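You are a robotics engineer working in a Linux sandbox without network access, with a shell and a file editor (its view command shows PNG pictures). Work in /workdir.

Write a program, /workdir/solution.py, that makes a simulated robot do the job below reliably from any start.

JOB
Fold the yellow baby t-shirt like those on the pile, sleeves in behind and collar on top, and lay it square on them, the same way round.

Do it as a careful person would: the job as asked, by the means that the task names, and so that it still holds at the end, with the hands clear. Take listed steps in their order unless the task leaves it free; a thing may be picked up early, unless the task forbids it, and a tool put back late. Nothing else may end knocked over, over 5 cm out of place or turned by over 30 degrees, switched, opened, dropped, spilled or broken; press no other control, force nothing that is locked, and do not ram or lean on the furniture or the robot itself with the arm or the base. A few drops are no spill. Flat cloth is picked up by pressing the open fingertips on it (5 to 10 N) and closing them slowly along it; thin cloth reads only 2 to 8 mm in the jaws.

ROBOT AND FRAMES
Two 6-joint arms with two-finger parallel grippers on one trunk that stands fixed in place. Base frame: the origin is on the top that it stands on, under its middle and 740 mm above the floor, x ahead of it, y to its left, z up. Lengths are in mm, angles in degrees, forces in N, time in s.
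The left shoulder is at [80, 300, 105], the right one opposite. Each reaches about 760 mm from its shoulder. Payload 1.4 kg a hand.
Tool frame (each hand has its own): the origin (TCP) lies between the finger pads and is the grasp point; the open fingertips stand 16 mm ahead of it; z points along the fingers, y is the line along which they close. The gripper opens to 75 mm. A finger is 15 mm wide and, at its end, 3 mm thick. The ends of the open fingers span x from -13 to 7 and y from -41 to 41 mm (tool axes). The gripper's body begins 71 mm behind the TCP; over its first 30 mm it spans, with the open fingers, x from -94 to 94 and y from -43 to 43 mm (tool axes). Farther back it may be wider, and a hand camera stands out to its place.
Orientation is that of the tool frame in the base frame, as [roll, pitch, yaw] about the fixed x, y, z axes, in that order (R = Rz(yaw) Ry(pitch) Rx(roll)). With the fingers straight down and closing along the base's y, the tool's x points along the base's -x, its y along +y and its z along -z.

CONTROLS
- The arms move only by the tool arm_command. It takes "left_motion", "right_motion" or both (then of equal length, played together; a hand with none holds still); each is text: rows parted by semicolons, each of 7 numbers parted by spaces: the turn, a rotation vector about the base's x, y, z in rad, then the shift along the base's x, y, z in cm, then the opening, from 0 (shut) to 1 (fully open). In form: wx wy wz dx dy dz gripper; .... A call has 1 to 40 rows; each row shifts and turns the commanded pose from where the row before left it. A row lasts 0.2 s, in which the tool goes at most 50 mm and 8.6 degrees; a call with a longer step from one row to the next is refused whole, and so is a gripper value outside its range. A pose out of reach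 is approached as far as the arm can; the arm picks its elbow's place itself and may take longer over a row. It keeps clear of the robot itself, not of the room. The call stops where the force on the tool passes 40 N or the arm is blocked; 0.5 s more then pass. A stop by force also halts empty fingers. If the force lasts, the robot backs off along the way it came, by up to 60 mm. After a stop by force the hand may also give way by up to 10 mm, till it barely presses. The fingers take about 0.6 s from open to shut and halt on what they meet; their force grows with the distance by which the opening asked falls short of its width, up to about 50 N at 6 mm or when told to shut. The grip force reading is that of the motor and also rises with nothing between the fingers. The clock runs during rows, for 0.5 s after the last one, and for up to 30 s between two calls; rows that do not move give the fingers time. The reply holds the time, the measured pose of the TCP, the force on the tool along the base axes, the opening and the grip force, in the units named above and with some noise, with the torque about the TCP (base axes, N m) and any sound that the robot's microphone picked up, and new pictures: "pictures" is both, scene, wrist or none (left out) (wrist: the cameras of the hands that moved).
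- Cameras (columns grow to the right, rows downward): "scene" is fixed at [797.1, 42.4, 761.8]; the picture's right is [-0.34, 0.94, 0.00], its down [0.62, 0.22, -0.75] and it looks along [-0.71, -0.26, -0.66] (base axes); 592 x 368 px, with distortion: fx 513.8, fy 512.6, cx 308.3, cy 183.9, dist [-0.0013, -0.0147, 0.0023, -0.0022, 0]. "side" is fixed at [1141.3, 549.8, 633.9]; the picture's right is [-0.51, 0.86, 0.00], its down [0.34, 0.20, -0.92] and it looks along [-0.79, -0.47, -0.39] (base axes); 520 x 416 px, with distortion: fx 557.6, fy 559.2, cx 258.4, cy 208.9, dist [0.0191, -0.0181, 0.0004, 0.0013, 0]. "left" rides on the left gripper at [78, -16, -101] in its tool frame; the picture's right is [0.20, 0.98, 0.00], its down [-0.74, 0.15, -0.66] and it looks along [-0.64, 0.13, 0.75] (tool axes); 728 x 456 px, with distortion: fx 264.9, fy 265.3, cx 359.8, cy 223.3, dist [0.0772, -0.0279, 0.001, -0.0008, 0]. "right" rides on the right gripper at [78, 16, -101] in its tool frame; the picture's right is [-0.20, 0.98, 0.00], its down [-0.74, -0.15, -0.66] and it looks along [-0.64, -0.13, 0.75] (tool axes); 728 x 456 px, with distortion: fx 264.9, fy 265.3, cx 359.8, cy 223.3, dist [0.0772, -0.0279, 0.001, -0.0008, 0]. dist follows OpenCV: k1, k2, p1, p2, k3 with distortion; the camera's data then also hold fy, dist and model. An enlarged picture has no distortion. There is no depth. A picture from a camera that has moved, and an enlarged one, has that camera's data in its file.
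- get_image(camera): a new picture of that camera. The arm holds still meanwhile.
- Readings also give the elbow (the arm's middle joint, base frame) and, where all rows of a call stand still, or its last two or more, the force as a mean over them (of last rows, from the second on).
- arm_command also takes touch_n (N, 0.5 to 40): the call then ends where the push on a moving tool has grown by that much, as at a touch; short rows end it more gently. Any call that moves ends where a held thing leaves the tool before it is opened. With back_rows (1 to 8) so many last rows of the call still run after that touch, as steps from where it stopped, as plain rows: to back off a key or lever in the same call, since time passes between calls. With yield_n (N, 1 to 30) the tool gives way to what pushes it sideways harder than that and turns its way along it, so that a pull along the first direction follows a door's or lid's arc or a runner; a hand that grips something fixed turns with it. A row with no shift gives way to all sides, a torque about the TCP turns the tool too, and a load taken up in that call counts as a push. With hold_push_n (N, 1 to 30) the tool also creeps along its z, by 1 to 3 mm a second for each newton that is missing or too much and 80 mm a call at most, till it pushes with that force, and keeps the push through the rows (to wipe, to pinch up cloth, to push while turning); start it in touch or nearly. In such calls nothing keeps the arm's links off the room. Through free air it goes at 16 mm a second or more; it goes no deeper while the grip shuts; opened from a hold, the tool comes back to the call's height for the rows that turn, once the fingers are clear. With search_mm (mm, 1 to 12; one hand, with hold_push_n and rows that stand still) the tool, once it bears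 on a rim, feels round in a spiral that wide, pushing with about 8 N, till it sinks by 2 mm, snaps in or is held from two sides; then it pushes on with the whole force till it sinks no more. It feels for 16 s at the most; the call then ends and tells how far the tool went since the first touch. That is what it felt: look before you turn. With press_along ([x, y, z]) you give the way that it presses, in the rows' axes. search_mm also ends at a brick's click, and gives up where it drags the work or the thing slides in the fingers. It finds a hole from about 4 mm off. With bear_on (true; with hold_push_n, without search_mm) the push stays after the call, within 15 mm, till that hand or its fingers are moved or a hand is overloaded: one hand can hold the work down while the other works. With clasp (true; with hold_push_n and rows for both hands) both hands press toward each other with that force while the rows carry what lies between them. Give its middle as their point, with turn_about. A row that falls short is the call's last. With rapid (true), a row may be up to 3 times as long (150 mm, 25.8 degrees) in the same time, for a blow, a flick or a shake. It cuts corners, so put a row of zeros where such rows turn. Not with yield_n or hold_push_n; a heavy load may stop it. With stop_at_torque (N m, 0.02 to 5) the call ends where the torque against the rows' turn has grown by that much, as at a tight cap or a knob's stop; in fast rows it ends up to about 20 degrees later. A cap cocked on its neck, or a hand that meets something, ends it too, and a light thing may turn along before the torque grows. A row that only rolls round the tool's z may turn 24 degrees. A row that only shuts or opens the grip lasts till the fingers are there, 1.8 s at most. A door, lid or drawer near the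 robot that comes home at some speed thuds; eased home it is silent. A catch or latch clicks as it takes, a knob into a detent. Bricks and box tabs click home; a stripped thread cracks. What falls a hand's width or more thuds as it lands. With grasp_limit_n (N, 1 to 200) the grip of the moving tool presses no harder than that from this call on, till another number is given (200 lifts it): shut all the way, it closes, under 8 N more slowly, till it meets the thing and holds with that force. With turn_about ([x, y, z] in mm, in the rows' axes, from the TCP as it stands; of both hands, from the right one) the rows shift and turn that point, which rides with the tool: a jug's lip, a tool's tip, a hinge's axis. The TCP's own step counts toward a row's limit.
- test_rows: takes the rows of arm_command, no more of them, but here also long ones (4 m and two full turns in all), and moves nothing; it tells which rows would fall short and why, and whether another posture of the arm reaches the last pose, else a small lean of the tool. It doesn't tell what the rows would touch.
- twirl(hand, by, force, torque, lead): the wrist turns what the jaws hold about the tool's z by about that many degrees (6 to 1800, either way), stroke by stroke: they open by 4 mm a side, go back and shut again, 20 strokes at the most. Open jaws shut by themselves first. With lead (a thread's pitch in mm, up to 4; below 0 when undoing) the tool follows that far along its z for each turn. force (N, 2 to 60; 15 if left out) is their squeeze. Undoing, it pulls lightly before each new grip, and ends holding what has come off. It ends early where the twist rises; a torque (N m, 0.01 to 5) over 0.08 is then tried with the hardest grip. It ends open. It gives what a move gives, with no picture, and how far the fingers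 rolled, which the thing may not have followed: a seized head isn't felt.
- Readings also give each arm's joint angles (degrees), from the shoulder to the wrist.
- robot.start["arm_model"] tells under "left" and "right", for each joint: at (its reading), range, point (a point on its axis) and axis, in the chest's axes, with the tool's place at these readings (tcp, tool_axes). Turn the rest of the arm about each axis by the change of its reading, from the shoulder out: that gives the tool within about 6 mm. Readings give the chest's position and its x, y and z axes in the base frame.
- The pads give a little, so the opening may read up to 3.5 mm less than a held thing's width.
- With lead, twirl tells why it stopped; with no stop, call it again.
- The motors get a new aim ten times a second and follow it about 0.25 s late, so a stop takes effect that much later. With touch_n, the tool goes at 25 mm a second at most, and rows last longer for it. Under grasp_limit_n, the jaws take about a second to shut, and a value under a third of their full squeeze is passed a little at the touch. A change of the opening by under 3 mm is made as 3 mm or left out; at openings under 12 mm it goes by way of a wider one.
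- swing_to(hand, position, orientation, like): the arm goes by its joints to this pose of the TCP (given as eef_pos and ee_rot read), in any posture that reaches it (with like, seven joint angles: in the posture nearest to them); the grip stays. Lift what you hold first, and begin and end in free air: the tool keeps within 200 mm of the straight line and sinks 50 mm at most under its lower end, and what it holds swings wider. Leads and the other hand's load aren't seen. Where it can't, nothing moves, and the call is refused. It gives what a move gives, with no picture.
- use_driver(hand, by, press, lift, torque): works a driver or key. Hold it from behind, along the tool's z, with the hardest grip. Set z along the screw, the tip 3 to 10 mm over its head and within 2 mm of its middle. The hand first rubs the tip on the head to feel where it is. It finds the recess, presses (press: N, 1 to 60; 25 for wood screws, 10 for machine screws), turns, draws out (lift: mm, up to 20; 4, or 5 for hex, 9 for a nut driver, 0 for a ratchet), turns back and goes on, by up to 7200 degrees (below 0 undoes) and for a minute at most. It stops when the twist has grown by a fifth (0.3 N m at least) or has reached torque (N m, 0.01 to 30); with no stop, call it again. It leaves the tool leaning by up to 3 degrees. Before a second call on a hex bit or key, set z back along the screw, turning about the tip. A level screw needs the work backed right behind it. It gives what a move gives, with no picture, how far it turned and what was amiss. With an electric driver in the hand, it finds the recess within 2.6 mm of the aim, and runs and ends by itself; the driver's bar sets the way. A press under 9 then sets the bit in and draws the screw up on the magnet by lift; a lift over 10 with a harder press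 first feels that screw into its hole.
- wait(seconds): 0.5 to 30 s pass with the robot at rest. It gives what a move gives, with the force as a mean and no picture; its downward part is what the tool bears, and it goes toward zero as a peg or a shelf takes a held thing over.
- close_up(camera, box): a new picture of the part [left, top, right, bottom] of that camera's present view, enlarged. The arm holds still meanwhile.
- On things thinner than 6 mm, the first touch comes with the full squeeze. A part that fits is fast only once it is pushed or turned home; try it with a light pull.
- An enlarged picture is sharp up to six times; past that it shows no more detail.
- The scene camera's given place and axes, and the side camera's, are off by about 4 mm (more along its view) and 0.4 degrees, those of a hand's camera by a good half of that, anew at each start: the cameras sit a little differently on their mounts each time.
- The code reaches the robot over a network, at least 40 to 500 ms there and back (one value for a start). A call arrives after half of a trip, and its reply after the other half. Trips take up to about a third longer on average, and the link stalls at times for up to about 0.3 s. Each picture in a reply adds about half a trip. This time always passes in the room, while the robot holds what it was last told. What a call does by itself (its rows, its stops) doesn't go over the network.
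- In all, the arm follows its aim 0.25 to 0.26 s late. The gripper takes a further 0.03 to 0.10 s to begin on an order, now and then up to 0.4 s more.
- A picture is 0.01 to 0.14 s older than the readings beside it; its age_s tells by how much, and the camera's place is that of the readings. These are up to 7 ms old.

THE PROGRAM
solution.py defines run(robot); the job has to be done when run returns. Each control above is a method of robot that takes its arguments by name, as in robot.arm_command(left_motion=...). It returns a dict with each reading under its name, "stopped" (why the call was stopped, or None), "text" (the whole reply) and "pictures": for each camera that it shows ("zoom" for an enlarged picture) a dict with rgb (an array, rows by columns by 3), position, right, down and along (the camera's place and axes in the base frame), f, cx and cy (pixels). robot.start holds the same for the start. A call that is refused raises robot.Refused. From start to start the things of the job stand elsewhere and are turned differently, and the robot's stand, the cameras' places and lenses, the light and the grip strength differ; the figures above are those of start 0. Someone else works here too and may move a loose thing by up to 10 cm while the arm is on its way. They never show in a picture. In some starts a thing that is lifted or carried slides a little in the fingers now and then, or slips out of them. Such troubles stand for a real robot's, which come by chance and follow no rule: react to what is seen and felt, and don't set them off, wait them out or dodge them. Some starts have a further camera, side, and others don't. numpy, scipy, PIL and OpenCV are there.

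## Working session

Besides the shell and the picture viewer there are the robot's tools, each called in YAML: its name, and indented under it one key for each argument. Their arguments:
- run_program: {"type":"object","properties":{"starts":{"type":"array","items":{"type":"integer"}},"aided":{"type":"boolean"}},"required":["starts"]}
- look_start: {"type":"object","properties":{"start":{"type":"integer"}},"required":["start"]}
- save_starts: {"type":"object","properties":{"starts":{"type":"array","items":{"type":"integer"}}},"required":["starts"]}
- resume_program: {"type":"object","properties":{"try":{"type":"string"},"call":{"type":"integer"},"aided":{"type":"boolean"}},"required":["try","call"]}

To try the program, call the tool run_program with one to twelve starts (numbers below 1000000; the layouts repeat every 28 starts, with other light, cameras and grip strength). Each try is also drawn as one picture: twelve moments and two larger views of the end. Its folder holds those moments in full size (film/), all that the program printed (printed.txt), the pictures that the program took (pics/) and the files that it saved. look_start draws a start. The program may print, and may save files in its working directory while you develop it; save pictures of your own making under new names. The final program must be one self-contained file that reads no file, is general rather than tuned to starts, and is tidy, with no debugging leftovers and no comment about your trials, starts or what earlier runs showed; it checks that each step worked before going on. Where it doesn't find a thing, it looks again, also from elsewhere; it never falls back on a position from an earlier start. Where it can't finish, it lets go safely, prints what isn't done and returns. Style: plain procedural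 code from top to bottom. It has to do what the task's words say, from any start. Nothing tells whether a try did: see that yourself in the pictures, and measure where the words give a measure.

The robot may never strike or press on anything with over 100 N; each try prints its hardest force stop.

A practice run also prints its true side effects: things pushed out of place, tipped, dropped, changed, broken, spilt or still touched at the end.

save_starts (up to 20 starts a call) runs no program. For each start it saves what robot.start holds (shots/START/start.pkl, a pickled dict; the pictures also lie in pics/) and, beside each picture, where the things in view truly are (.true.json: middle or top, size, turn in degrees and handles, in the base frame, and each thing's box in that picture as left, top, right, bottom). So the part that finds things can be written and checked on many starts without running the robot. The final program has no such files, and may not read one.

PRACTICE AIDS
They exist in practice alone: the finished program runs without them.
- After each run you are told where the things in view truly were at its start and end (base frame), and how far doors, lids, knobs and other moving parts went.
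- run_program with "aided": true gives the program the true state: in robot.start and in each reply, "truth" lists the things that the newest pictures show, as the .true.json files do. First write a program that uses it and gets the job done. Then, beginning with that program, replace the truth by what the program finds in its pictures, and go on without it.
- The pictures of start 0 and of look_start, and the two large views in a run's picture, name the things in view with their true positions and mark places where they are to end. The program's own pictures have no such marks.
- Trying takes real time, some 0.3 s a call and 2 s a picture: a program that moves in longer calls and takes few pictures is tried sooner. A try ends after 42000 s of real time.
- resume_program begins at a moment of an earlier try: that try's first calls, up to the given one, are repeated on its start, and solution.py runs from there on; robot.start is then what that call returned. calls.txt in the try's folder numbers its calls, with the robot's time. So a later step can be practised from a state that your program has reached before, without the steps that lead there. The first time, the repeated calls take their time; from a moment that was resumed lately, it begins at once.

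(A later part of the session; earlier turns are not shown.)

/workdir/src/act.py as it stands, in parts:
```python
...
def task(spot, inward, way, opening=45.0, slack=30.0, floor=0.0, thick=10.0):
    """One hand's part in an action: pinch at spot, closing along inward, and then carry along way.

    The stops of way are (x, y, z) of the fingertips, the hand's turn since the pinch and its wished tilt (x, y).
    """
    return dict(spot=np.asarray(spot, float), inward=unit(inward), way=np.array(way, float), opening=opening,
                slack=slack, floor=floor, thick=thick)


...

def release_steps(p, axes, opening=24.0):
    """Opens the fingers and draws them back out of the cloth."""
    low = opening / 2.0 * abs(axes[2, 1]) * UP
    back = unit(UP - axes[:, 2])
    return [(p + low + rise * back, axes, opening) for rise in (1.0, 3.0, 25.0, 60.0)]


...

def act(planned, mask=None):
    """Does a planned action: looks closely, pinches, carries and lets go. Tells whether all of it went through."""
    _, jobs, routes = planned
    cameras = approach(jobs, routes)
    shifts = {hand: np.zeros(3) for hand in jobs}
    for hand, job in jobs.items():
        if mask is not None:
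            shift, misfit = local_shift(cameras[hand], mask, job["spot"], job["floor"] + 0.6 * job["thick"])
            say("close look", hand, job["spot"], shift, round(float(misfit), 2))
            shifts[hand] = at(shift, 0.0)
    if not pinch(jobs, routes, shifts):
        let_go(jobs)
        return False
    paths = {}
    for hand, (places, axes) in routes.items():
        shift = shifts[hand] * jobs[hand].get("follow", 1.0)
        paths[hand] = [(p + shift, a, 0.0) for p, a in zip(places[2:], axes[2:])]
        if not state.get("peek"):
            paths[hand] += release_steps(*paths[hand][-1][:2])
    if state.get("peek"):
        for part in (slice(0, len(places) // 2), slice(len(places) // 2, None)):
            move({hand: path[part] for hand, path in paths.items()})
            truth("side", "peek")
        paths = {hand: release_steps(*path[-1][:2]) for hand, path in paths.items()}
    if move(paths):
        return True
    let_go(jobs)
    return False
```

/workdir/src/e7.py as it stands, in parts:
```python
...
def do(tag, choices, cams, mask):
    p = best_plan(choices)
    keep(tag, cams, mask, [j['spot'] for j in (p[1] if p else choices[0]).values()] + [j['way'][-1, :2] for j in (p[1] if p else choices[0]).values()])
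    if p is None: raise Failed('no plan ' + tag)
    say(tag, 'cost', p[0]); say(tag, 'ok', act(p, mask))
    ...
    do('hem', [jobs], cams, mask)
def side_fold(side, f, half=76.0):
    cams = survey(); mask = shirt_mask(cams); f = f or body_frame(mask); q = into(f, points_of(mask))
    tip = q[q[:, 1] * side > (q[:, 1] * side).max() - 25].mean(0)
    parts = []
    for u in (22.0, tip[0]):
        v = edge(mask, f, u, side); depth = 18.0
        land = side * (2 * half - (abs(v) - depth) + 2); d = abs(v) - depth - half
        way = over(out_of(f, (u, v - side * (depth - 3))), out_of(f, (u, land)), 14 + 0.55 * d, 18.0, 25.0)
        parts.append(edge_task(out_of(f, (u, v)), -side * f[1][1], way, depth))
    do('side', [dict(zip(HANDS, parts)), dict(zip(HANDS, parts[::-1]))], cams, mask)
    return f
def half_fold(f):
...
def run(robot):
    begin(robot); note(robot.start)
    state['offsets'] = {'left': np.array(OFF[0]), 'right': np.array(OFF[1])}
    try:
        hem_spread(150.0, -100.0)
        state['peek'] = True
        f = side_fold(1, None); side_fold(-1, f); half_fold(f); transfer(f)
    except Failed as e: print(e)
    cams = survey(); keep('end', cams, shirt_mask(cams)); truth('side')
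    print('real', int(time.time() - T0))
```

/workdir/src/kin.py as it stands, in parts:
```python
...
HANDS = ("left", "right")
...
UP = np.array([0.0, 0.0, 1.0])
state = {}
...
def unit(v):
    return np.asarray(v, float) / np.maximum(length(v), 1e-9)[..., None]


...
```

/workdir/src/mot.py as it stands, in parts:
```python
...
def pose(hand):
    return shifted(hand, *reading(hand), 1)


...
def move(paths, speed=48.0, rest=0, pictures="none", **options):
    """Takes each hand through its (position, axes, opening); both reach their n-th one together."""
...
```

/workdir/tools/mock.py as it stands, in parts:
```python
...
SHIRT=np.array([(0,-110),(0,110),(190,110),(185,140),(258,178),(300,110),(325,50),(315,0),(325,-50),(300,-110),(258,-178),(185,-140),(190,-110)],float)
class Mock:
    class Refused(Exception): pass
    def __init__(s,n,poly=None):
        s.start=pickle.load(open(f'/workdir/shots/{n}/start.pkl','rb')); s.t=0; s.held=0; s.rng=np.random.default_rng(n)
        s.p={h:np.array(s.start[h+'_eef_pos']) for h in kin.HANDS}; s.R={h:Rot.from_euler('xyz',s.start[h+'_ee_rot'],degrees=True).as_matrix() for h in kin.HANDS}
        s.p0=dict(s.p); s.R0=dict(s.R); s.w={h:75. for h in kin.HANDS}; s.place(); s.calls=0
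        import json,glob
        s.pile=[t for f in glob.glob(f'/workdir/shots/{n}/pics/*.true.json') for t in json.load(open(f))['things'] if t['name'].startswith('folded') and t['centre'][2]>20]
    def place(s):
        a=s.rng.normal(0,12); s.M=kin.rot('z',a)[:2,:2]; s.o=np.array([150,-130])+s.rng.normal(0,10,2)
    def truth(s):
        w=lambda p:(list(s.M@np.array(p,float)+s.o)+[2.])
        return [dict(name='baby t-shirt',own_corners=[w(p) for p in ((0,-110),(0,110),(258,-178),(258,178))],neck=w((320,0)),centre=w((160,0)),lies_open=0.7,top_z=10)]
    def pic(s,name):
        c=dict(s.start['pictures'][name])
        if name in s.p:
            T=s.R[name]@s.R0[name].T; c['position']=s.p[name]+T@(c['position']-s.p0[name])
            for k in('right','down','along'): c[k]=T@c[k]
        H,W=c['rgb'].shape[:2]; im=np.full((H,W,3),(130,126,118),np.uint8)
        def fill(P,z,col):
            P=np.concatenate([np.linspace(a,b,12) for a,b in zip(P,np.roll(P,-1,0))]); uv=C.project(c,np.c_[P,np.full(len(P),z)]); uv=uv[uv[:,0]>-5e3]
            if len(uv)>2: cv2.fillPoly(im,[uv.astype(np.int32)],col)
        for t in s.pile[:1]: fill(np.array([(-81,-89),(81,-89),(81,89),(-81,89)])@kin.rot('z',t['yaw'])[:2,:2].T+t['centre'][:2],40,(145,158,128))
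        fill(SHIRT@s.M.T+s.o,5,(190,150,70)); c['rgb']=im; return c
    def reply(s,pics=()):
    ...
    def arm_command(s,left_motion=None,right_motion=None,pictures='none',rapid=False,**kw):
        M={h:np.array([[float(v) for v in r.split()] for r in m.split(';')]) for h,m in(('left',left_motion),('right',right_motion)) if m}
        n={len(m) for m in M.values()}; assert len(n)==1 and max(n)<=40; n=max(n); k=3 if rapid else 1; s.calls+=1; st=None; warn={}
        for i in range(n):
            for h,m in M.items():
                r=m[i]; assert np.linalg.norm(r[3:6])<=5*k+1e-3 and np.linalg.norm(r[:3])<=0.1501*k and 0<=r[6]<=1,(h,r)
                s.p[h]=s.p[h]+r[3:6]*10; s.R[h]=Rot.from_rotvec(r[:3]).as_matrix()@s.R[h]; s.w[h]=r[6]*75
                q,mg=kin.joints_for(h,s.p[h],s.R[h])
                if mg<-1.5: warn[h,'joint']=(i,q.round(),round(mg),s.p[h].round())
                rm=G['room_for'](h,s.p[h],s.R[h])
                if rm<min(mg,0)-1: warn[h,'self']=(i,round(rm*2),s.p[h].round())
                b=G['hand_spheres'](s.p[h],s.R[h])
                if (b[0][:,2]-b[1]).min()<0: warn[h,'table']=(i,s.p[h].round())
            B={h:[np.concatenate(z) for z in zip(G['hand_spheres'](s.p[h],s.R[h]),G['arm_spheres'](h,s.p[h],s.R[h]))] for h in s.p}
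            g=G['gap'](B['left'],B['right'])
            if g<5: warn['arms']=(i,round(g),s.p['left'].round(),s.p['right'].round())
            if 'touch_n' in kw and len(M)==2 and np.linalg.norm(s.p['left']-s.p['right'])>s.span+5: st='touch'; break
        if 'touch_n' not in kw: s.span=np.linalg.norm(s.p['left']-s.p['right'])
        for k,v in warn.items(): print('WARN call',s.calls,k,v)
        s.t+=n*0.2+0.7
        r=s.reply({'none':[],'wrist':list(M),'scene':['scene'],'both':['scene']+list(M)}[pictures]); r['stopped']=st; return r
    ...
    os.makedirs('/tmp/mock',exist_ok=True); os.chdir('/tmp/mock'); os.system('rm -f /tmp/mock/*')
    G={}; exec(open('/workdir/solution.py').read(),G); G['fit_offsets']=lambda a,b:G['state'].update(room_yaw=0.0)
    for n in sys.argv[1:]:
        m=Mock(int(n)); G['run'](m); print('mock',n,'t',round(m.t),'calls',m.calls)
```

```bash
cd /workdir; python3 - <<'E'
s=open('tools/mock.py').read()
i=s.index("                q,mg=kin.joints_for"); j=s.index("            if g<5")
s=s[:i]+'''                q,mg=G['joints_for'](h,*G['shifted'](h,s.p[h],s.R[h],1))
                if mg<-1.5: warn[h,'joint']=(i,q.round(),round(mg),s.p[h].round())
                rm=G['room_for'](h,*G['shifted'](h,s.p[h],s.R[h],1))
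                if rm<min(mg,0)-1: warn[h,'self']=(i,round(rm*2+10),s.p[h].round())
                b=G['arm_balls'](h,q)
                if (b[0][17:,2]-b[1][17:]).min()<0: warn[h,'table']=(i,s.p[h].round())
            g=G['gap'](*[G['arm_balls'](h,G['joints_for'](h,s.p[h],s.R[h])[0]) for h in s.p])
'''+s[j:]
s=s.replace("            if 'touch_n' in kw and len(M)==2 and np.linalg.norm(s.p['left']-s.p['right'])>s.span+5: st='touch'; break\n","")
s=s.replace("        if 'touch_n' not in kw: s.span=np.linalg.norm(s.p['left']-s.p['right'])\n","""        if 'hold_push_n' in kw:
            s.scene+=1; s.holding=True
            for h in M: s.w[h]=4.0
        if s.holding: s.held+=n*0.2+0.7
        if min(s.w[h] for h in M)>10: s.holding=False
""")
s=s.replace("s.place(); s.calls=0","s.place(); s.calls=0; s.scene=0; s.holding=False")
s=s.replace("fill(SHIRT@s.M.T+s.o,5,(190,150,70))","fill(SCENES[min(s.scene,len(SCENES)-1)],5,(190,150,70))")
s=s.replace("lies_open=0.7,top_z=10)]","lies_open=0.7,top_z=10)]+s.pile[:1]")
s=s.replace("'t',round(m.t)","'t',round(m.t),'held',round(m.held)")
i=s.index("SHIRT="); j=s.index("class Mock")
s=s[:i]+'''R=[(0,122),(195,122),(195,162),(250,190),(295,103),(325,43),(315,0)]
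SHIRT=np.array(R+[(u,-v) for u,v in R[::-1]],float)
def clipv(P,lo,hi): return np.c_[P[:,0],np.clip(P[:,1],lo,hi)]
X0,YC=[float(v) for v in os.environ.get('PLACE','150,-100').split(',')]
F=np.array([X0,YC]); SCENES=[np.c_[390-np.minimum(SHIRT[:,0],230),SHIRT[:,1]-130],SHIRT+F,clipv(SHIRT,-200,77)+F,clipv(SHIRT,-77,77)+F,np.c_[np.maximum(SHIRT[:,0],150),clipv(SHIRT,-77,77)[:,1]]+F]
'''+s[j:]
open('tools/mock.py','w').write(s)
E
cat > build.sh <<'E'
#!/bin/bash
# build.sh part... : solution.py = library + parts
cd /workdir; (cd src; cat kin.py mot.py vis.py top.py act.py dbg.py "$@") > solution.py
E
chmod +x build.sh; echo "OFF = [[-0.3, -1.1, 1.3, -1.4, 2.2, 0.2], [0.9, -1.4, 1.6, -1.7, -0.8, -5.]]" > src/off6.py; ./build.sh off6.py e7.py; time python3 tools/mock.py 6; cut -c1-180 /tmp/mock/log.txt | grep -v "^TRUTH"
```

```text
WARN call 6 ('left', 'self') (31, -3, array([136.,  34.,  85.]))
WARN call 12 arms (2, -3, array([209., -32.,  62.]), array([321.,  -6.,  60.]))
WARN call 14 ('left', 'joint') (3, array([-77.,  41.,  43., 101.,   6.,  96.]), -3, array([ 209., -103.,   92.]))
WARN call 15 ('left', 'joint') (8, array([-73.,  37.,  41., 100.,   3.,  75.]), -2, array([230., -88., 125.]))
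no plan side
real 1
mock 6 t 46 held 16 calls 16
  t2.7 real0 n10 l [304  24 498] F[0 0 0] w0.0 | r [ 338 -226  408] F[0 0 0] w0.0 {'rapid': True}  
KEPT 1 hem area 48773 {'own_corners': [[192, -263, 2], [144, -48, 2], [458, -273, 2], [381, 75, 2]], 'neck': [480, -86, 2], 'lies_open': 0.7, 'top_z': 10}
hem cost 16.608531459783983
  t6.6 real0 n16 l [396 -52 108] F[0 0 0] w30.0 | r [ 410 -231  116] F[0 0 0] w30.0 {'rapid': True}  
  t7.9 real0 n3 l [396 -52  58] F[0 0 0] w30.0 | r [ 410 -231   56] F[0 0 0] w30.0   
close look left [396.1 -51.6] [ 0. 20.] 0.07
close look right [ 409.9 -230.7] [-12.  -7.] 0.01
  t9.0 real0 n2 l [396 -32  15] F[0 0 0] w30.0 | r [ 398 -238   13] F[0 0 0] w30.0   
  t11.5 real0 n9 l [389 -32  15] F[0 0 0] w4.0 | r [ 390 -238   13] F[0 0 0] w4.0 {'hold_push_n': 7.0}  
  t18.6 real1 n32 l [147  26  75] F[0 0 0] w24.0 | r [ 162 -206   70] F[0 0 0] w24.0   
hem ok True
  t22.7 real1 n17 l [304  24 498] F[0 0 0] w0.0 | r [ 338 -226  408] F[0 0 0] w0.0 {'rapid': True}  
KEPT 2 side area 70267 {'own_corners': [[192, -263, 2], [144, -48, 2], [458, -273, 2], [381, 75, 2]], 'neck': [480, -86, 2], 'lies_open': 0.7, 'top_z': 10}
side cost 11.189302894586872
  t29.6 real1 n31 l [188  25 116] F[0 0 0] w36.0 | r [340  24 117] F[0 0 0] w36.0 {'rapid': True}  
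  t30.9 real1 n3 l [188  25  56] F[0 0 0] w36.0 | r [340  24  57] F[0 0 0] w36.0   
close look left [188.   24.9] [20. -2.] 0.19
close look right [340.3  23.8] [-19.  20.] 0.13
  t32.0 real1 n2 l [208  23  13] F[0 0 0] w36.0 | r [321  44  14] F[0 0 0] w36.0   
  t34.5 real1 n9 l [208  15  13] F[0 0 0] w4.0 | r [322  36  14] F[0 0 0] w4.0 {'hold_push_n': 7.0}  
  t36.0 real1 n4 l [212 -62  53] F[0 0 0] w0.0 | r [325 -30  50] F[0 0 0] w0.0   
  t37.1 real1 n2 l [ 214 -100   19] F[0 0 0] w0.0 | r [327 -60  21] F[0 0 0] w0.0   
  t38.6 real1 n4 l [ 212 -103   80] F[0 0 0] w24.0 | r [321 -78  85] F[0 0 0] w24.0   
side ok True
  t44.9 real1 n28 l [304  24 498] F[0 0 0] w0.0 | r [ 338 -226  408] F[0 0 0] w0.0 {'rapid': True}  
KEPT 3 side area 53299 {'own_corners': [[192, -263, 2], [144, -48, 2], [458, -273, 2], [381, 75, 2]], 'neck': [480, -86, 2], 'lies_open': 0.7, 'top_z': 10}
  t46.0 real1 n2 l [304  24 498] F[0 0 0] w0.0 | r [ 338 -226  408] F[0 0 0] w0.0 {'rapid': True}  
KEPT 4 end area 53263 {'own_corners': [[192, -263, 2], [144, -48, 2], [458, -273, 2], [381, 75, 2]], 'neck': [480, -86, 2], 'lies_open': 0.7, 'top_z': 10}
real	0m2.120s
user	0m2.128s
sys	0m0.194s
```

```bash
cd /workdir; sed -i "s/G\['fit_offsets'\]=/G['OFF']=np.zeros((2,6)); G['fit_offsets']=/" tools/mock.py; time python3 tools/mock.py 6; cut -c1-150 /tmp/mock/log.txt | grep -v "^TRUTH"
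```

```text
WARN call 6 ('left', 'self') (29, -5, array([140.,  35.,  87.]))
WARN call 14 ('left', 'joint') (3, array([-81.,  38.,  50., 108.,   5.,  92.]), -8, array([176., -61.,  98.]))
WARN call 15 ('left', 'joint') (8, array([-59.,  23.,  37., 101.,  -8.,   1.]), -2, array([237., -34., 237.]))
no plan side
real 1
mock 6 t 43 held 17 calls 16
  t2.7 real0 n10 l [304  24 498] F[0 0 0] w0.0 | r [ 338 -226  408] F[0 0 0] w0.0 {'rapid': True}  
KEPT 1 hem area 59713 {'own_corners': [[192, -263, 2], [144, -48, 2], [458, -273, 2], [381, 75, 2]], 'neck': [480, -86, 2], 'lies_open': 0.7, 'top_z':
hem cost 21.397297095855254
  t6.6 real0 n16 l [392 -22  97] F[0 0 0] w30.0 | r [ 391 -237  116] F[0 0 0] w30.0 {'rapid': True}  
  t7.9 real0 n3 l [392 -22  57] F[0 0 0] w30.0 | r [ 391 -237   56] F[0 0 0] w30.0   
close look left [392. -22.] [-1.  1.] 0.01
close look right [ 391. -237.] [ 1. -1.] 0.01
  t9.0 real0 n2 l [391 -21  14] F[0 0 0] w30.0 | r [ 392 -238   13] F[0 0 0] w30.0   
  t11.5 real0 n9 l [384 -21  14] F[0 0 0] w4.0 | r [ 385 -238   13] F[0 0 0] w4.0 {'hold_push_n': 7.0}  
  t18.2 real1 n30 l [147  26  75] F[0 0 0] w24.0 | r [ 160 -207   70] F[0 0 0] w24.0   
hem ok True
  t22.5 real1 n18 l [304  24 498] F[0 0 0] w0.0 | r [ 338 -226  408] F[0 0 0] w0.0 {'rapid': True}  
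KEPT 2 side area 83721 {'own_corners': [[192, -263, 2], [144, -48, 2], [458, -273, 2], [381, 75, 2]], 'neck': [480, -86, 2], 'lies_open': 0.7, 'top_z'
side cost 12.92896215480305
  t27.2 real1 n20 l [174  22 116] F[0 0 0] w36.0 | r [388  85 110] F[0 0 0] w36.0 {'rapid': True}  
  t28.5 real1 n3 l [174  22  56] F[0 0 0] w36.0 | r [388  85  60] F[0 0 0] w36.0   
close look left [174.  22.] [1. 1.] 0.0
close look right [387.6  85. ] [-2.  0.] 0.01
  t29.6 real1 n2 l [175  23  13] F[0 0 0] w36.0 | r [386  85  17] F[0 0 0] w36.0   
  t32.1 real1 n9 l [175  16  13] F[0 0 0] w4.0 | r [386  77  17] F[0 0 0] w4.0 {'hold_push_n': 7.0}  
  t34.4 real1 n8 l [175 -29  40] F[0 0 0] w0.0 | r [386 -50  72] F[0 0 0] w0.0   
  t35.7 real1 n3 l [175 -49  19] F[0 0 0] w0.0 | r [ 386 -113   19] F[0 0 0] w0.0   
  t37.2 real1 n4 l [173 -57  82] F[0 0 0] w24.0 | r [ 386 -126   82] F[0 0 0] w24.0   
side ok True
  t42.1 real1 n21 l [304  24 498] F[0 0 0] w0.0 | r [ 338 -226  408] F[0 0 0] w0.0 {'rapid': True}  
KEPT 3 side area 66040 {'own_corners': [[192, -263, 2], [144, -48, 2], [458, -273, 2], [381, 75, 2]], 'neck': [480, -86, 2], 'lies_open': 0.7, 'top_z'
  t43.2 real1 n2 l [304  24 498] F[0 0 0] w0.0 | r [ 338 -226  408] F[0 0 0] w0.0 {'rapid': True}  
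KEPT 4 end area 65962 {'own_corners': [[192, -263, 2], [144, -48, 2], [458, -273, 2], [381, 75, 2]], 'neck': [480, -86, 2], 'lies_open': 0.7, 'top_z':
real	0m2.097s
user	0m2.161s
sys	0m0.199s
```

```bash
cd /workdir; python3 - <<'E'
s=open('src/act.py').read()
s=s.replace('''    return dict(spot=np.asarray(spot, float), inward=unit(inward), way=np.array(way, float), opening=opening,
                slack=slack, floor=floor, thick=thick)''','''    away = np.array(way[-1], float)
    away[:3] += [*(-0.6 * away[4:]), 55.0]
    return dict(spot=np.asarray(spot, float), inward=unit(inward), way=np.array([*way, away]), opening=opening,
                slack=slack, floor=floor, thick=thick)''')
i=s.index("def release_steps"); j=s.index("def act(")
s=s[:i]+'''def opening_steps(p, axes, opening=24.0):
    """Opens the fingers in place, without pressing the lower one down."""
    return [(p + (rise + opening / 2.0 * abs(axes[2, 1])) * UP, axes, opening) for rise in (0.0, 2.0)]


def let_go(hands):
    paths = {}
    for hand in hands:
        p, axes = pose(hand)
        paths[hand] = opening_steps(p, axes, 40.0) + [(p + 45.0 * UP, axes, 40.0)]
    move(paths)


'''+s[j:]
i=s.index("        paths[hand] = [(p + shift"); j=s.index("    if move(paths):")
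s=s[:i]+'''        paths[hand] = [(p + shift, a, 0.0) for p, a in zip(places[2:-1], axes[2:-1])]
        paths[hand] += opening_steps(*paths[hand][-1][:2]) + [(places[-1] + shift, axes[-1], 24.0)]
    if state.get("peek"):
        n = len(places) - 3
        for part in (slice(0, (n + 1) // 2), slice((n + 1) // 2, n)):
            move({hand: path[part] for hand, path in paths.items()})
            truth("side", "peek")
        paths = {hand: path[n:] for hand, path in paths.items()}
'''+s[j:]
open('src/act.py','w').write(s)
s=open('src/e7.py').read()
s=s.replace("def side_fold(side, f, half=76.0):","def side_fold(side, f, half=76.0, only=None):")
s=s.replace("""    do('side', [dict(zip(HANDS, parts)), dict(zip(HANDS, parts[::-1]))], cams, mask)
""","""    do('side', [dict(zip(HANDS, parts)), dict(zip(HANDS, parts[::-1]))] if only is None else [{h: parts[only]} for h in HANDS], cams, mask)
""").replace("side_fold(-1, f); half","side_fold(-1, f, only=1); side_fold(-1, f, only=0); half")
open('src/e7.py','w').write(s)
s=open('tools/mock.py').read()
s=s.replace("clipv(SHIRT,-200,77)+F,","clipv(SHIRT,-200,77)+F,clipv(SHIRT,-122,77)+F,")
open('tools/mock.py','w').write(s)
E
./build.sh off6.py e7.py; time python3 tools/mock.py 6; cut -c1-150 /tmp/mock/log.txt | grep -v "^TRUTH" | tail -42
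```

```text
no plan half
real 2
mock 6 t 73 held 31 calls 32
hem ok True
  t22.9 real1 n18 l [304  24 498] F[0 0 0] w0.0 | r [ 338 -226  408] F[0 0 0] w0.0 {'rapid': True}  
KEPT 2 side area 83678 {'own_corners': [[192, -263, 2], [144, -48, 2], [458, -273, 2], [381, 75, 2]], 'neck': [480, -86, 2], 'lies_open': 0.7, 'top_z'
side cost 12.971992770354863
  t27.6 real1 n20 l [173  22 116] F[0 0 0] w36.0 | r [387  85 110] F[0 0 0] w36.0 {'rapid': True}  
  t28.9 real1 n3 l [173  22  56] F[0 0 0] w36.0 | r [387  85  60] F[0 0 0] w36.0   
close look left [172.7  22. ] [1. 1.] 0.0
close look right [387.2  85. ] [-2.  1.] 0.01
  t30.0 real1 n2 l [174  23  13] F[0 0 0] w36.0 | r [385  86  17] F[0 0 0] w36.0   
  t32.5 real1 n9 l [174  16  13] F[0 0 0] w4.0 | r [385  78  17] F[0 0 0] w4.0 {'hold_push_n': 7.0}  
  t34.8 real1 n8 l [174 -30  40] F[0 0 0] w0.0 | r [386 -47  72] F[0 0 0] w0.0   
  t36.1 real1 n3 l [174 -51  19] F[0 0 0] w0.0 | r [ 387 -110   19] F[0 0 0] w0.0   
  t37.6 real1 n4 l [174 -66  74] F[0 0 0] w24.0 | r [ 387 -125   74] F[0 0 0] w24.0   
side ok True
  t42.5 real1 n21 l [304  24 498] F[0 0 0] w0.0 | r [ 338 -226  408] F[0 0 0] w0.0 {'rapid': True}  
KEPT 3 side area 66015 {'own_corners': [[192, -263, 2], [144, -48, 2], [458, -273, 2], [381, 75, 2]], 'neck': [480, -86, 2], 'lies_open': 0.7, 'top_z'
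side cost 1.95
  t45.0 real1 n9 l [338 323 282] F[0 0 0] w36.0 | r [ 386 -285  106] F[0 0 0] w36.0 {'rapid': True}  
  t46.3 real1 n3 r [ 386 -285   56] F[0 0 0] w36.0   
close look right [ 386.4 -285. ] [ 0. -1.] 0.01
  t47.4 real1 n2 r [ 386 -286   13] F[0 0 0] w36.0   
  t49.9 real1 n9 r [ 386 -279   13] F[0 0 0] w4.0 {'hold_push_n': 7.0}  
  t51.6 real1 n5 r [ 385 -150   74] F[0 0 0] w0.0   
  t52.9 real1 n3 r [385 -86  20] F[0 0 0] w0.0   
  t54.4 real1 n4 r [385 -71  76] F[0 0 0] w24.0   
side ok True
  t57.3 real1 n11 l [304  24 498] F[0 0 0] w0.0 | r [ 338 -226  408] F[0 0 0] w0.0 {'rapid': True}  
KEPT 4 side area 61556 {'own_corners': [[192, -263, 2], [144, -48, 2], [458, -273, 2], [381, 75, 2]], 'neck': [480, -86, 2], 'lies_open': 0.7, 'top_z'
side cost 3.766666666666666
  t59.8 real2 n9 l [338 323 282] F[0 0 0] w36.0 | r [ 175 -222  107] F[0 0 0] w36.0 {'rapid': True}  
  t61.1 real2 n3 r [ 175 -222   57] F[0 0 0] w36.0   
close look right [ 174.8 -222. ] [-1.  0.] 0.01
  t62.2 real2 n2 r [ 174 -222   14] F[0 0 0] w36.0   
  t64.7 real2 n9 r [ 174 -215   14] F[0 0 0] w4.0 {'hold_push_n': 7.0}  
  t66.2 real2 n4 r [ 173 -171   39] F[0 0 0] w0.0   
  t67.3 real2 n2 r [ 173 -152   19] F[0 0 0] w0.0   
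  t68.8 real2 n4 r [ 173 -137   75] F[0 0 0] w24.0   
side ok True
  t71.7 real2 n11 l [304  24 498] F[0 0 0] w0.0 | r [ 338 -226  408] F[0 0 0] w0.0 {'rapid': True}  
KEPT 5 half area 48336 {'own_corners': [[192, -263, 2], [144, -48, 2], [458, -273, 2], [381, 75, 2]], 'neck': [480, -86, 2], 'lies_open': 0.7, 'top_z'
  t72.8 real2 n2 l [304  24 498] F[0 0 0] w0.0 | r [ 338 -226  408] F[0 0 0] w0.0 {'rapid': True}  
KEPT 6 end area 48338 {'own_corners': [[192, -263, 2], [144, -48, 2], [458, -273, 2], [381, 75, 2]], 'neck': [480, -86, 2], 'lies_open': 0.7, 'top_z':
real	0m2.480s
user	0m2.627s
sys	0m0.149s
```

```bash
cd /workdir; ls; wc -l src/*.py; cat build.sh
```

```text
build.sh
old
pics
runs
shots
solution.py
src
start0
tools
view
  161 src/act.py
   41 src/dbg.py
   20 src/e1.py
   47 src/e2.py
   18 src/e3.py
   52 src/e4.py
   49 src/e5.py
   43 src/e6.py
   68 src/e7.py
  159 src/kin.py
   47 src/lib0.py
  117 src/mot.py
    1 src/off6.py
  110 src/top.py
  117 src/vis.py
 1050 total
#!/bin/bash
# build.sh part... : solution.py = library + parts
cd /workdir; (cd src; cat kin.py mot.py vis.py top.py act.py dbg.py "$@") > solution.py
```

```bash
cd /workdir; cat src/kin.py src/mot.py
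```

```text
"""Folds the yellow baby t-shirt and lays it on the pile."""
import cv2
import numpy as np
from scipy import ndimage
from scipy.optimize import minimize
from scipy.spatial import cKDTree
from scipy.spatial.transform import Rotation

HANDS = ("left", "right")
SIDE = {"left": 1.0, "right": -1.0}
OTHER = {"left": "right", "right": "left"}
UP = np.array([0.0, 0.0, 1.0])
state = {}


class Failed(Exception):
    """The job cannot be finished."""


# ---------------------------------------------------------------- geometry

def rot(axis, degrees):
    angle = np.radians(degrees)
    i = "xyz".index(axis)
    j, k = (i + 1) % 3, (i + 2) % 3
    matrix = np.zeros(np.shape(angle) + (3, 3))
    matrix[..., i, i] = 1.0
    matrix[..., j, j] = matrix[..., k, k] = np.cos(angle)
    matrix[..., k, j], matrix[..., j, k] = np.sin(angle), -np.sin(angle)
    return matrix


def length(v):
    return np.linalg.norm(v, axis=-1)


def unit(v):
    return np.asarray(v, float) / np.maximum(length(v), 1e-9)[..., None]


def heading(v):
    return np.degrees(np.arctan2(np.asarray(v)[..., 1], np.asarray(v)[..., 0]))


def toward(degrees):
    return np.stack([np.cos(np.radians(degrees)), np.sin(np.radians(degrees))], -1)


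def wrap(degrees):
    return (degrees + 180.0) % 360.0 - 180.0


def at(xy, z):
    return np.array([xy[0], xy[1], z], float)


def turn_between(a, b):
    return Rotation.from_matrix(b @ a.T).as_rotvec()


def frame_at(origin, degrees):
    """A level frame: its origin, and its two axes as rows."""
    return np.asarray(origin, float), toward(np.array([degrees, degrees + 90.0]))


def out_of(frame, points):
    return frame[0] + np.asarray(points, float) @ frame[1]


def into(frame, points):
    return (np.asarray(points, float) - frame[0]) @ frame[1].T


# ---------------------------------------------------------------- the arms

UPPER_ARM, FOREARM, WRIST, HAND = 264.0, 252.2, 73.3, np.array([42.5, 0.0, 167.2])
JOINT_LOW = np.array([-145.0, -85.0, 8.0, -72.0, -85.0, -115.0])
JOINT_HIGH = np.array([145.0, 115.0, 158.0, 99.5, 85.0, 115.0])
FINGERTIPS = np.array([-3.0, 0.0, 16.0])  # the middle between them, in the tool's frame
HAND_BALLS = np.array([(-14, 0, -11, 14), (-52, 38, -70, 12), (-52, -38, -70, 12), (-88, 42, -100, 14), (-90, -36, -78, 14),
                       (-4, 34, -62, 12), (-4, -34, -62, 12), (84, -20, -106, 14), (-45, 0, -95, 36), (-45, 0, -150, 37),
                       (-47, 0, -195, 37)], float)
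MAST = np.linspace([0.0, 0.0, 20.0], [0.0, 0.0, 740.0], 19), np.r_[68.0, 52.0, np.full(17, 27.0)]


def arm_base(hand):
    return np.array([60.0, 300.0 * SIDE[hand]])


def bearing(hand, point):
    return heading(np.asarray(point)[..., :2] - arm_base(hand))


def tool_axes(yaw, tilt=(0.0, 0.0)):
    """Fingers down and turned by yaw, then tilted toward the level vector tilt by its length in degrees."""
    way = heading(tilt)
    return rot("z", way) @ rot("y", -length(tilt)) @ rot("z", yaw - way) @ np.diag([-1.0, 1.0, -1.0])


def joints_for(hand, p, axes):
    """Joint angles (between the links) of poses, and their least margins to the limits in degrees."""
    c = p - axes @ HAND - at(arm_base(hand), 105.0)
    azimuth = heading(c)
    local = rot("z", -azimuth) @ axes
    sideways = np.degrees(np.arcsin(np.clip(local[..., 1, 2], -1, 1)))
    pitch = np.degrees(np.arctan2(local[..., 0, 2], local[..., 2, 2])) % 360.0
    roll = heading((rot("x", sideways) @ rot("y", -pitch) @ local)[..., 0])
    r = length(c[..., :2]) - 20.0 - WRIST * np.sin(np.radians(pitch))
    z = c[..., 2] - WRIST * np.cos(np.radians(pitch))
    span = np.hypot(r, z)
    bend = np.arccos(np.clip((span ** 2 - UPPER_ARM ** 2 - FOREARM ** 2) / (2 * UPPER_ARM * FOREARM), -1, 1))
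    shoulder = np.degrees(np.arctan2(r, z) - np.arctan2(FOREARM * np.sin(bend), UPPER_ARM + FOREARM * np.cos(bend)))
    bend = np.degrees(bend)
    q = np.stack([azimuth, shoulder, bend, pitch - shoulder - bend, sideways, roll], -1)
    read = q - state["offsets"][hand]
    margin = np.minimum(read - JOINT_LOW, JOINT_HIGH - read).min(-1)
    return q, np.minimum(margin, (UPPER_ARM + FOREARM - span) / 2.0 - 4.0)


def arm_points(hand, q):
    """Shoulder, elbow, wrist, hand's root and TCP, and the tool's axes, at these joint angles."""
    plane, pitches = rot("z", q[..., 0]), np.cumsum(q[..., 1:4], -1)
    points = [at(arm_base(hand), 105.0) + plane[..., 0] * 20.0]
    for i, link in enumerate((UPPER_ARM, FOREARM, WRIST)):
        points.append(points[-1] + link * (plane @ rot("y", pitches[..., i]))[..., 2])
    axes = plane @ rot("y", pitches[..., 2]) @ rot("x", -q[..., 4]) @ rot("z", q[..., 5])
    return np.stack(points + [points[-1] + axes @ HAND], -2), axes


def arm_balls(hand, q):
    """Centres and radii of balls that cover an arm: 8 up to the elbow, 8 from there to the wrist, then the hand's."""
    points, axes = arm_points(hand, q)
    foot = np.broadcast_to(at(arm_base(hand), 15.0), points[..., 0, :].shape)
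    chain = [foot, points[..., 0, :], points[..., 1, :], points[..., 2, :]]
    links = [np.linspace(a, b, count, endpoint=False, axis=-2) for a, b, count in zip(chain, chain[1:], (2, 6, 6))]
    own = points[..., 4:, :] + (HAND_BALLS[:, :3] * [1.0, SIDE[hand], 1.0]) @ np.swapaxes(axes, -1, -2)
    motor = points[..., 3, :] - 66.0 * (rot("z", q[..., 0]) @ rot("y", q[..., 1:4].sum(-1)))[..., 0]
    radii = np.r_[45.0, 48.0, 60.0, np.full(11, 44.0), 52.0, 37.0, HAND_BALLS[:, 3]]
    return np.concatenate(links + [points[..., 2:3, :], motor[..., None, :], own], -2), radii


def gap(a, b):
    return (length(a[0][..., :, None, :] - b[0][..., None, :, :]) - a[1][:, None] - b[1]).min((-1, -2))


def room_for(hand, p, axes):
    """How freely the arm holds these poses: the least of its joints' margins and its gaps to itself and the mast."""
    q, margin = joints_for(hand, p, axes)
    centres, radii = arm_balls(hand, q)
    own = gap((centres[..., 16:, :], radii[16:]), (centres[..., :7, :], radii[:7]))
    mast = gap((centres[..., 8:, :], radii[8:]), MAST)
    return np.minimum(margin, np.minimum(own, mast) / 2.0 - 5.0)


def tcp_for(tips, axes, opening=0.0):
    """The TCP that puts the fingertips' middle over these points, and the lowest tip at their height."""
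    p = tips - axes @ FINGERTIPS
    p[..., 2] += 10.0 * np.abs(axes[..., 2, 0]) + (opening / 2.0 + 2.0) * np.abs(axes[..., 2, 1])
    return p


# ---------------------------------------------------------------- moving

PARKED = {"left": np.array([10.0, -20.0, 75.0, 85.0, 0.0, -40.0]),
          "right": np.array([-10.0, -20.0, 75.0, 85.0, 0.0, 40.0])}
JAW = 75.0
APART = 14.0  # the least gap between the two arms


def shifted(hand, p, axes, sign):
    """The true pose for a motor reading (sign 1), or the reading for a true pose (sign -1)."""
    q = joints_for(hand, p, axes)[0]
    (before, turned), (after, now) = arm_points(hand, q), arm_points(hand, q + sign * state["offsets"][hand])
    return p + after[-1] - before[-1], now @ turned.T @ axes


def reading(hand, reply=None):
    reply = reply or state["last"]
    return (np.array(reply[hand + "_eef_pos"], float),
            Rotation.from_euler("xyz", reply[hand + "_ee_rot"], degrees=True).as_matrix())


def pose(hand):
    return shifted(hand, *reading(hand), 1)


def joints(hand):
    return joints_for(hand, *pose(hand))[0]


def width(hand):
    return state["last"][hand + "_width"]


def begin(robot):
    state.clear()
    state.update(robot=robot, last=robot.start, offsets={hand: np.zeros(6) for hand in HANDS})
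    state["opening"] = {hand: JAW if width(hand) > 20 else 0.0 for hand in HANDS}


def send(rows, **options):
    """Plays each hand's rows of (turn, shift, opening); tells whether all of them ran."""
    text = {hand + "_motion": "; ".join(" ".join("%.4f" % v for v in [*turn, *(shift / 10.0), opening / JAW])
                                        for turn, shift, opening in steps) for hand, steps in rows.items()}
    reply = state["last"] = state["robot"].arm_command(**text, **options)
    whole = not reply["stopped"] and "out of reach" not in reply["text"]
    for hand, steps in rows.items():
        state["opening"][hand] = steps[-1][2] if whole or width(hand) > 12.0 else 0.0
    log(rows, options, reply)
    return whole


def move(paths, speed=48.0, rest=0, pictures="none", **options):
    """Takes each hand through its (position, axes, opening); both reach their n-th one together."""
    turn_step = 0.0029 * max(speed, 50.0)
    now = {hand: reading(hand) for hand in paths}
    rows = {hand: [] for hand in paths}
    for goals in zip(*paths.values()):
        legs = {}
        for hand, (p, axes, opening) in zip(paths, goals):
            p, axes = shifted(hand, p, axes, -1)
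            legs[hand] = turn_between(now[hand][1], axes), p - now[hand][0], opening
            now[hand] = p, axes
        count = max(max(length(turn) / turn_step, length(shift) / speed) for turn, shift, _ in legs.values())
        count = max(1, int(np.ceil(count)))
        for hand, (turn, shift, opening) in legs.items():
            rows[hand] += [(turn / count, shift / count, opening)] * count
    for steps in rows.values():
        steps += [(np.zeros(3), np.zeros(3), steps[-1][2])] * rest
    total = len(next(iter(rows.values())))
    if speed > 50.0:
        options["rapid"] = True
    return all(send({hand: steps[first:first + 40] for hand, steps in rows.items()},
                    pictures=pictures if first + 40 >= total else "none", **options) for first in range(0, total, 40))


def sweep(stations):
    """The joint angles of both arms in small steps through these stations."""
    steps = {hand: [] for hand in HANDS}
    for start, end in zip(stations, stations[1:]):
        longest = 0.0
        for hand in HANDS:
            points, axes = arm_points(hand, np.linspace(start[hand], end[hand], 9))
            turns = Rotation.from_matrix(axes[1:] @ np.swapaxes(axes[:-1], 1, 2)).magnitude()
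            longest = max(longest, 8 * length(np.diff(points[:, -1], axis=0)).max() / 85.0, 8 * turns.max() / 0.24)
        for hand in HANDS:
            steps[hand] += list(np.linspace(start[hand], end[hand], int(longest) + 2)[1:])
    return {hand: np.array(q) for hand, q in steps.items()}


def swing_path(goals):
    """A way for both arms to these joint angles (a hand with none stays) that keeps them clear of each other."""
    start = {hand: joints(hand) for hand in HANDS}
    end = {**start, **goals}
    detours = [[], *([{**start, hand: end[hand]}] for hand in HANDS), *([{**start, hand: PARKED[hand]},
               {**end, hand: PARKED[hand]}] for hand in HANDS), [PARKED]]
    found = []
    for detour in detours:
        steps = sweep([start, *detour, end])
        apart = gap(*(arm_balls(hand, steps[hand]) for hand in HANDS))
        found.append((min(apart.min() - min(apart[-1], APART + 6.0), 0.0), -len(apart), steps))
    steps = max(found, key=lambda way: way[:2])[2]
    return {hand: [(points[-1], axes) for points, axes in zip(*arm_points(hand, steps[hand]))] for hand in HANDS}


def swing(goals, opening=0.0, **options):
    """Moves the arms through free air to these joint angles, and sets the opening at the end."""
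    for attempt in range(3):
        paths = {hand: [(*step, opening if i >= len(path) - 3 else state["opening"][hand]) for i, step in enumerate(path)]
                 for hand, path in swing_path(goals).items()}
        if move(paths, speed=100.0, **options):
            return
        for hand in HANDS:
            p, axes = pose(hand)
            move({hand: [(p + 30.0 * (UP + at(toward(bearing(hand, p) + 60.0 * SIDE[hand]), 0.0)), axes, JAW / 2)]})
    raise Failed("the arms do not get to where they are sent")
```

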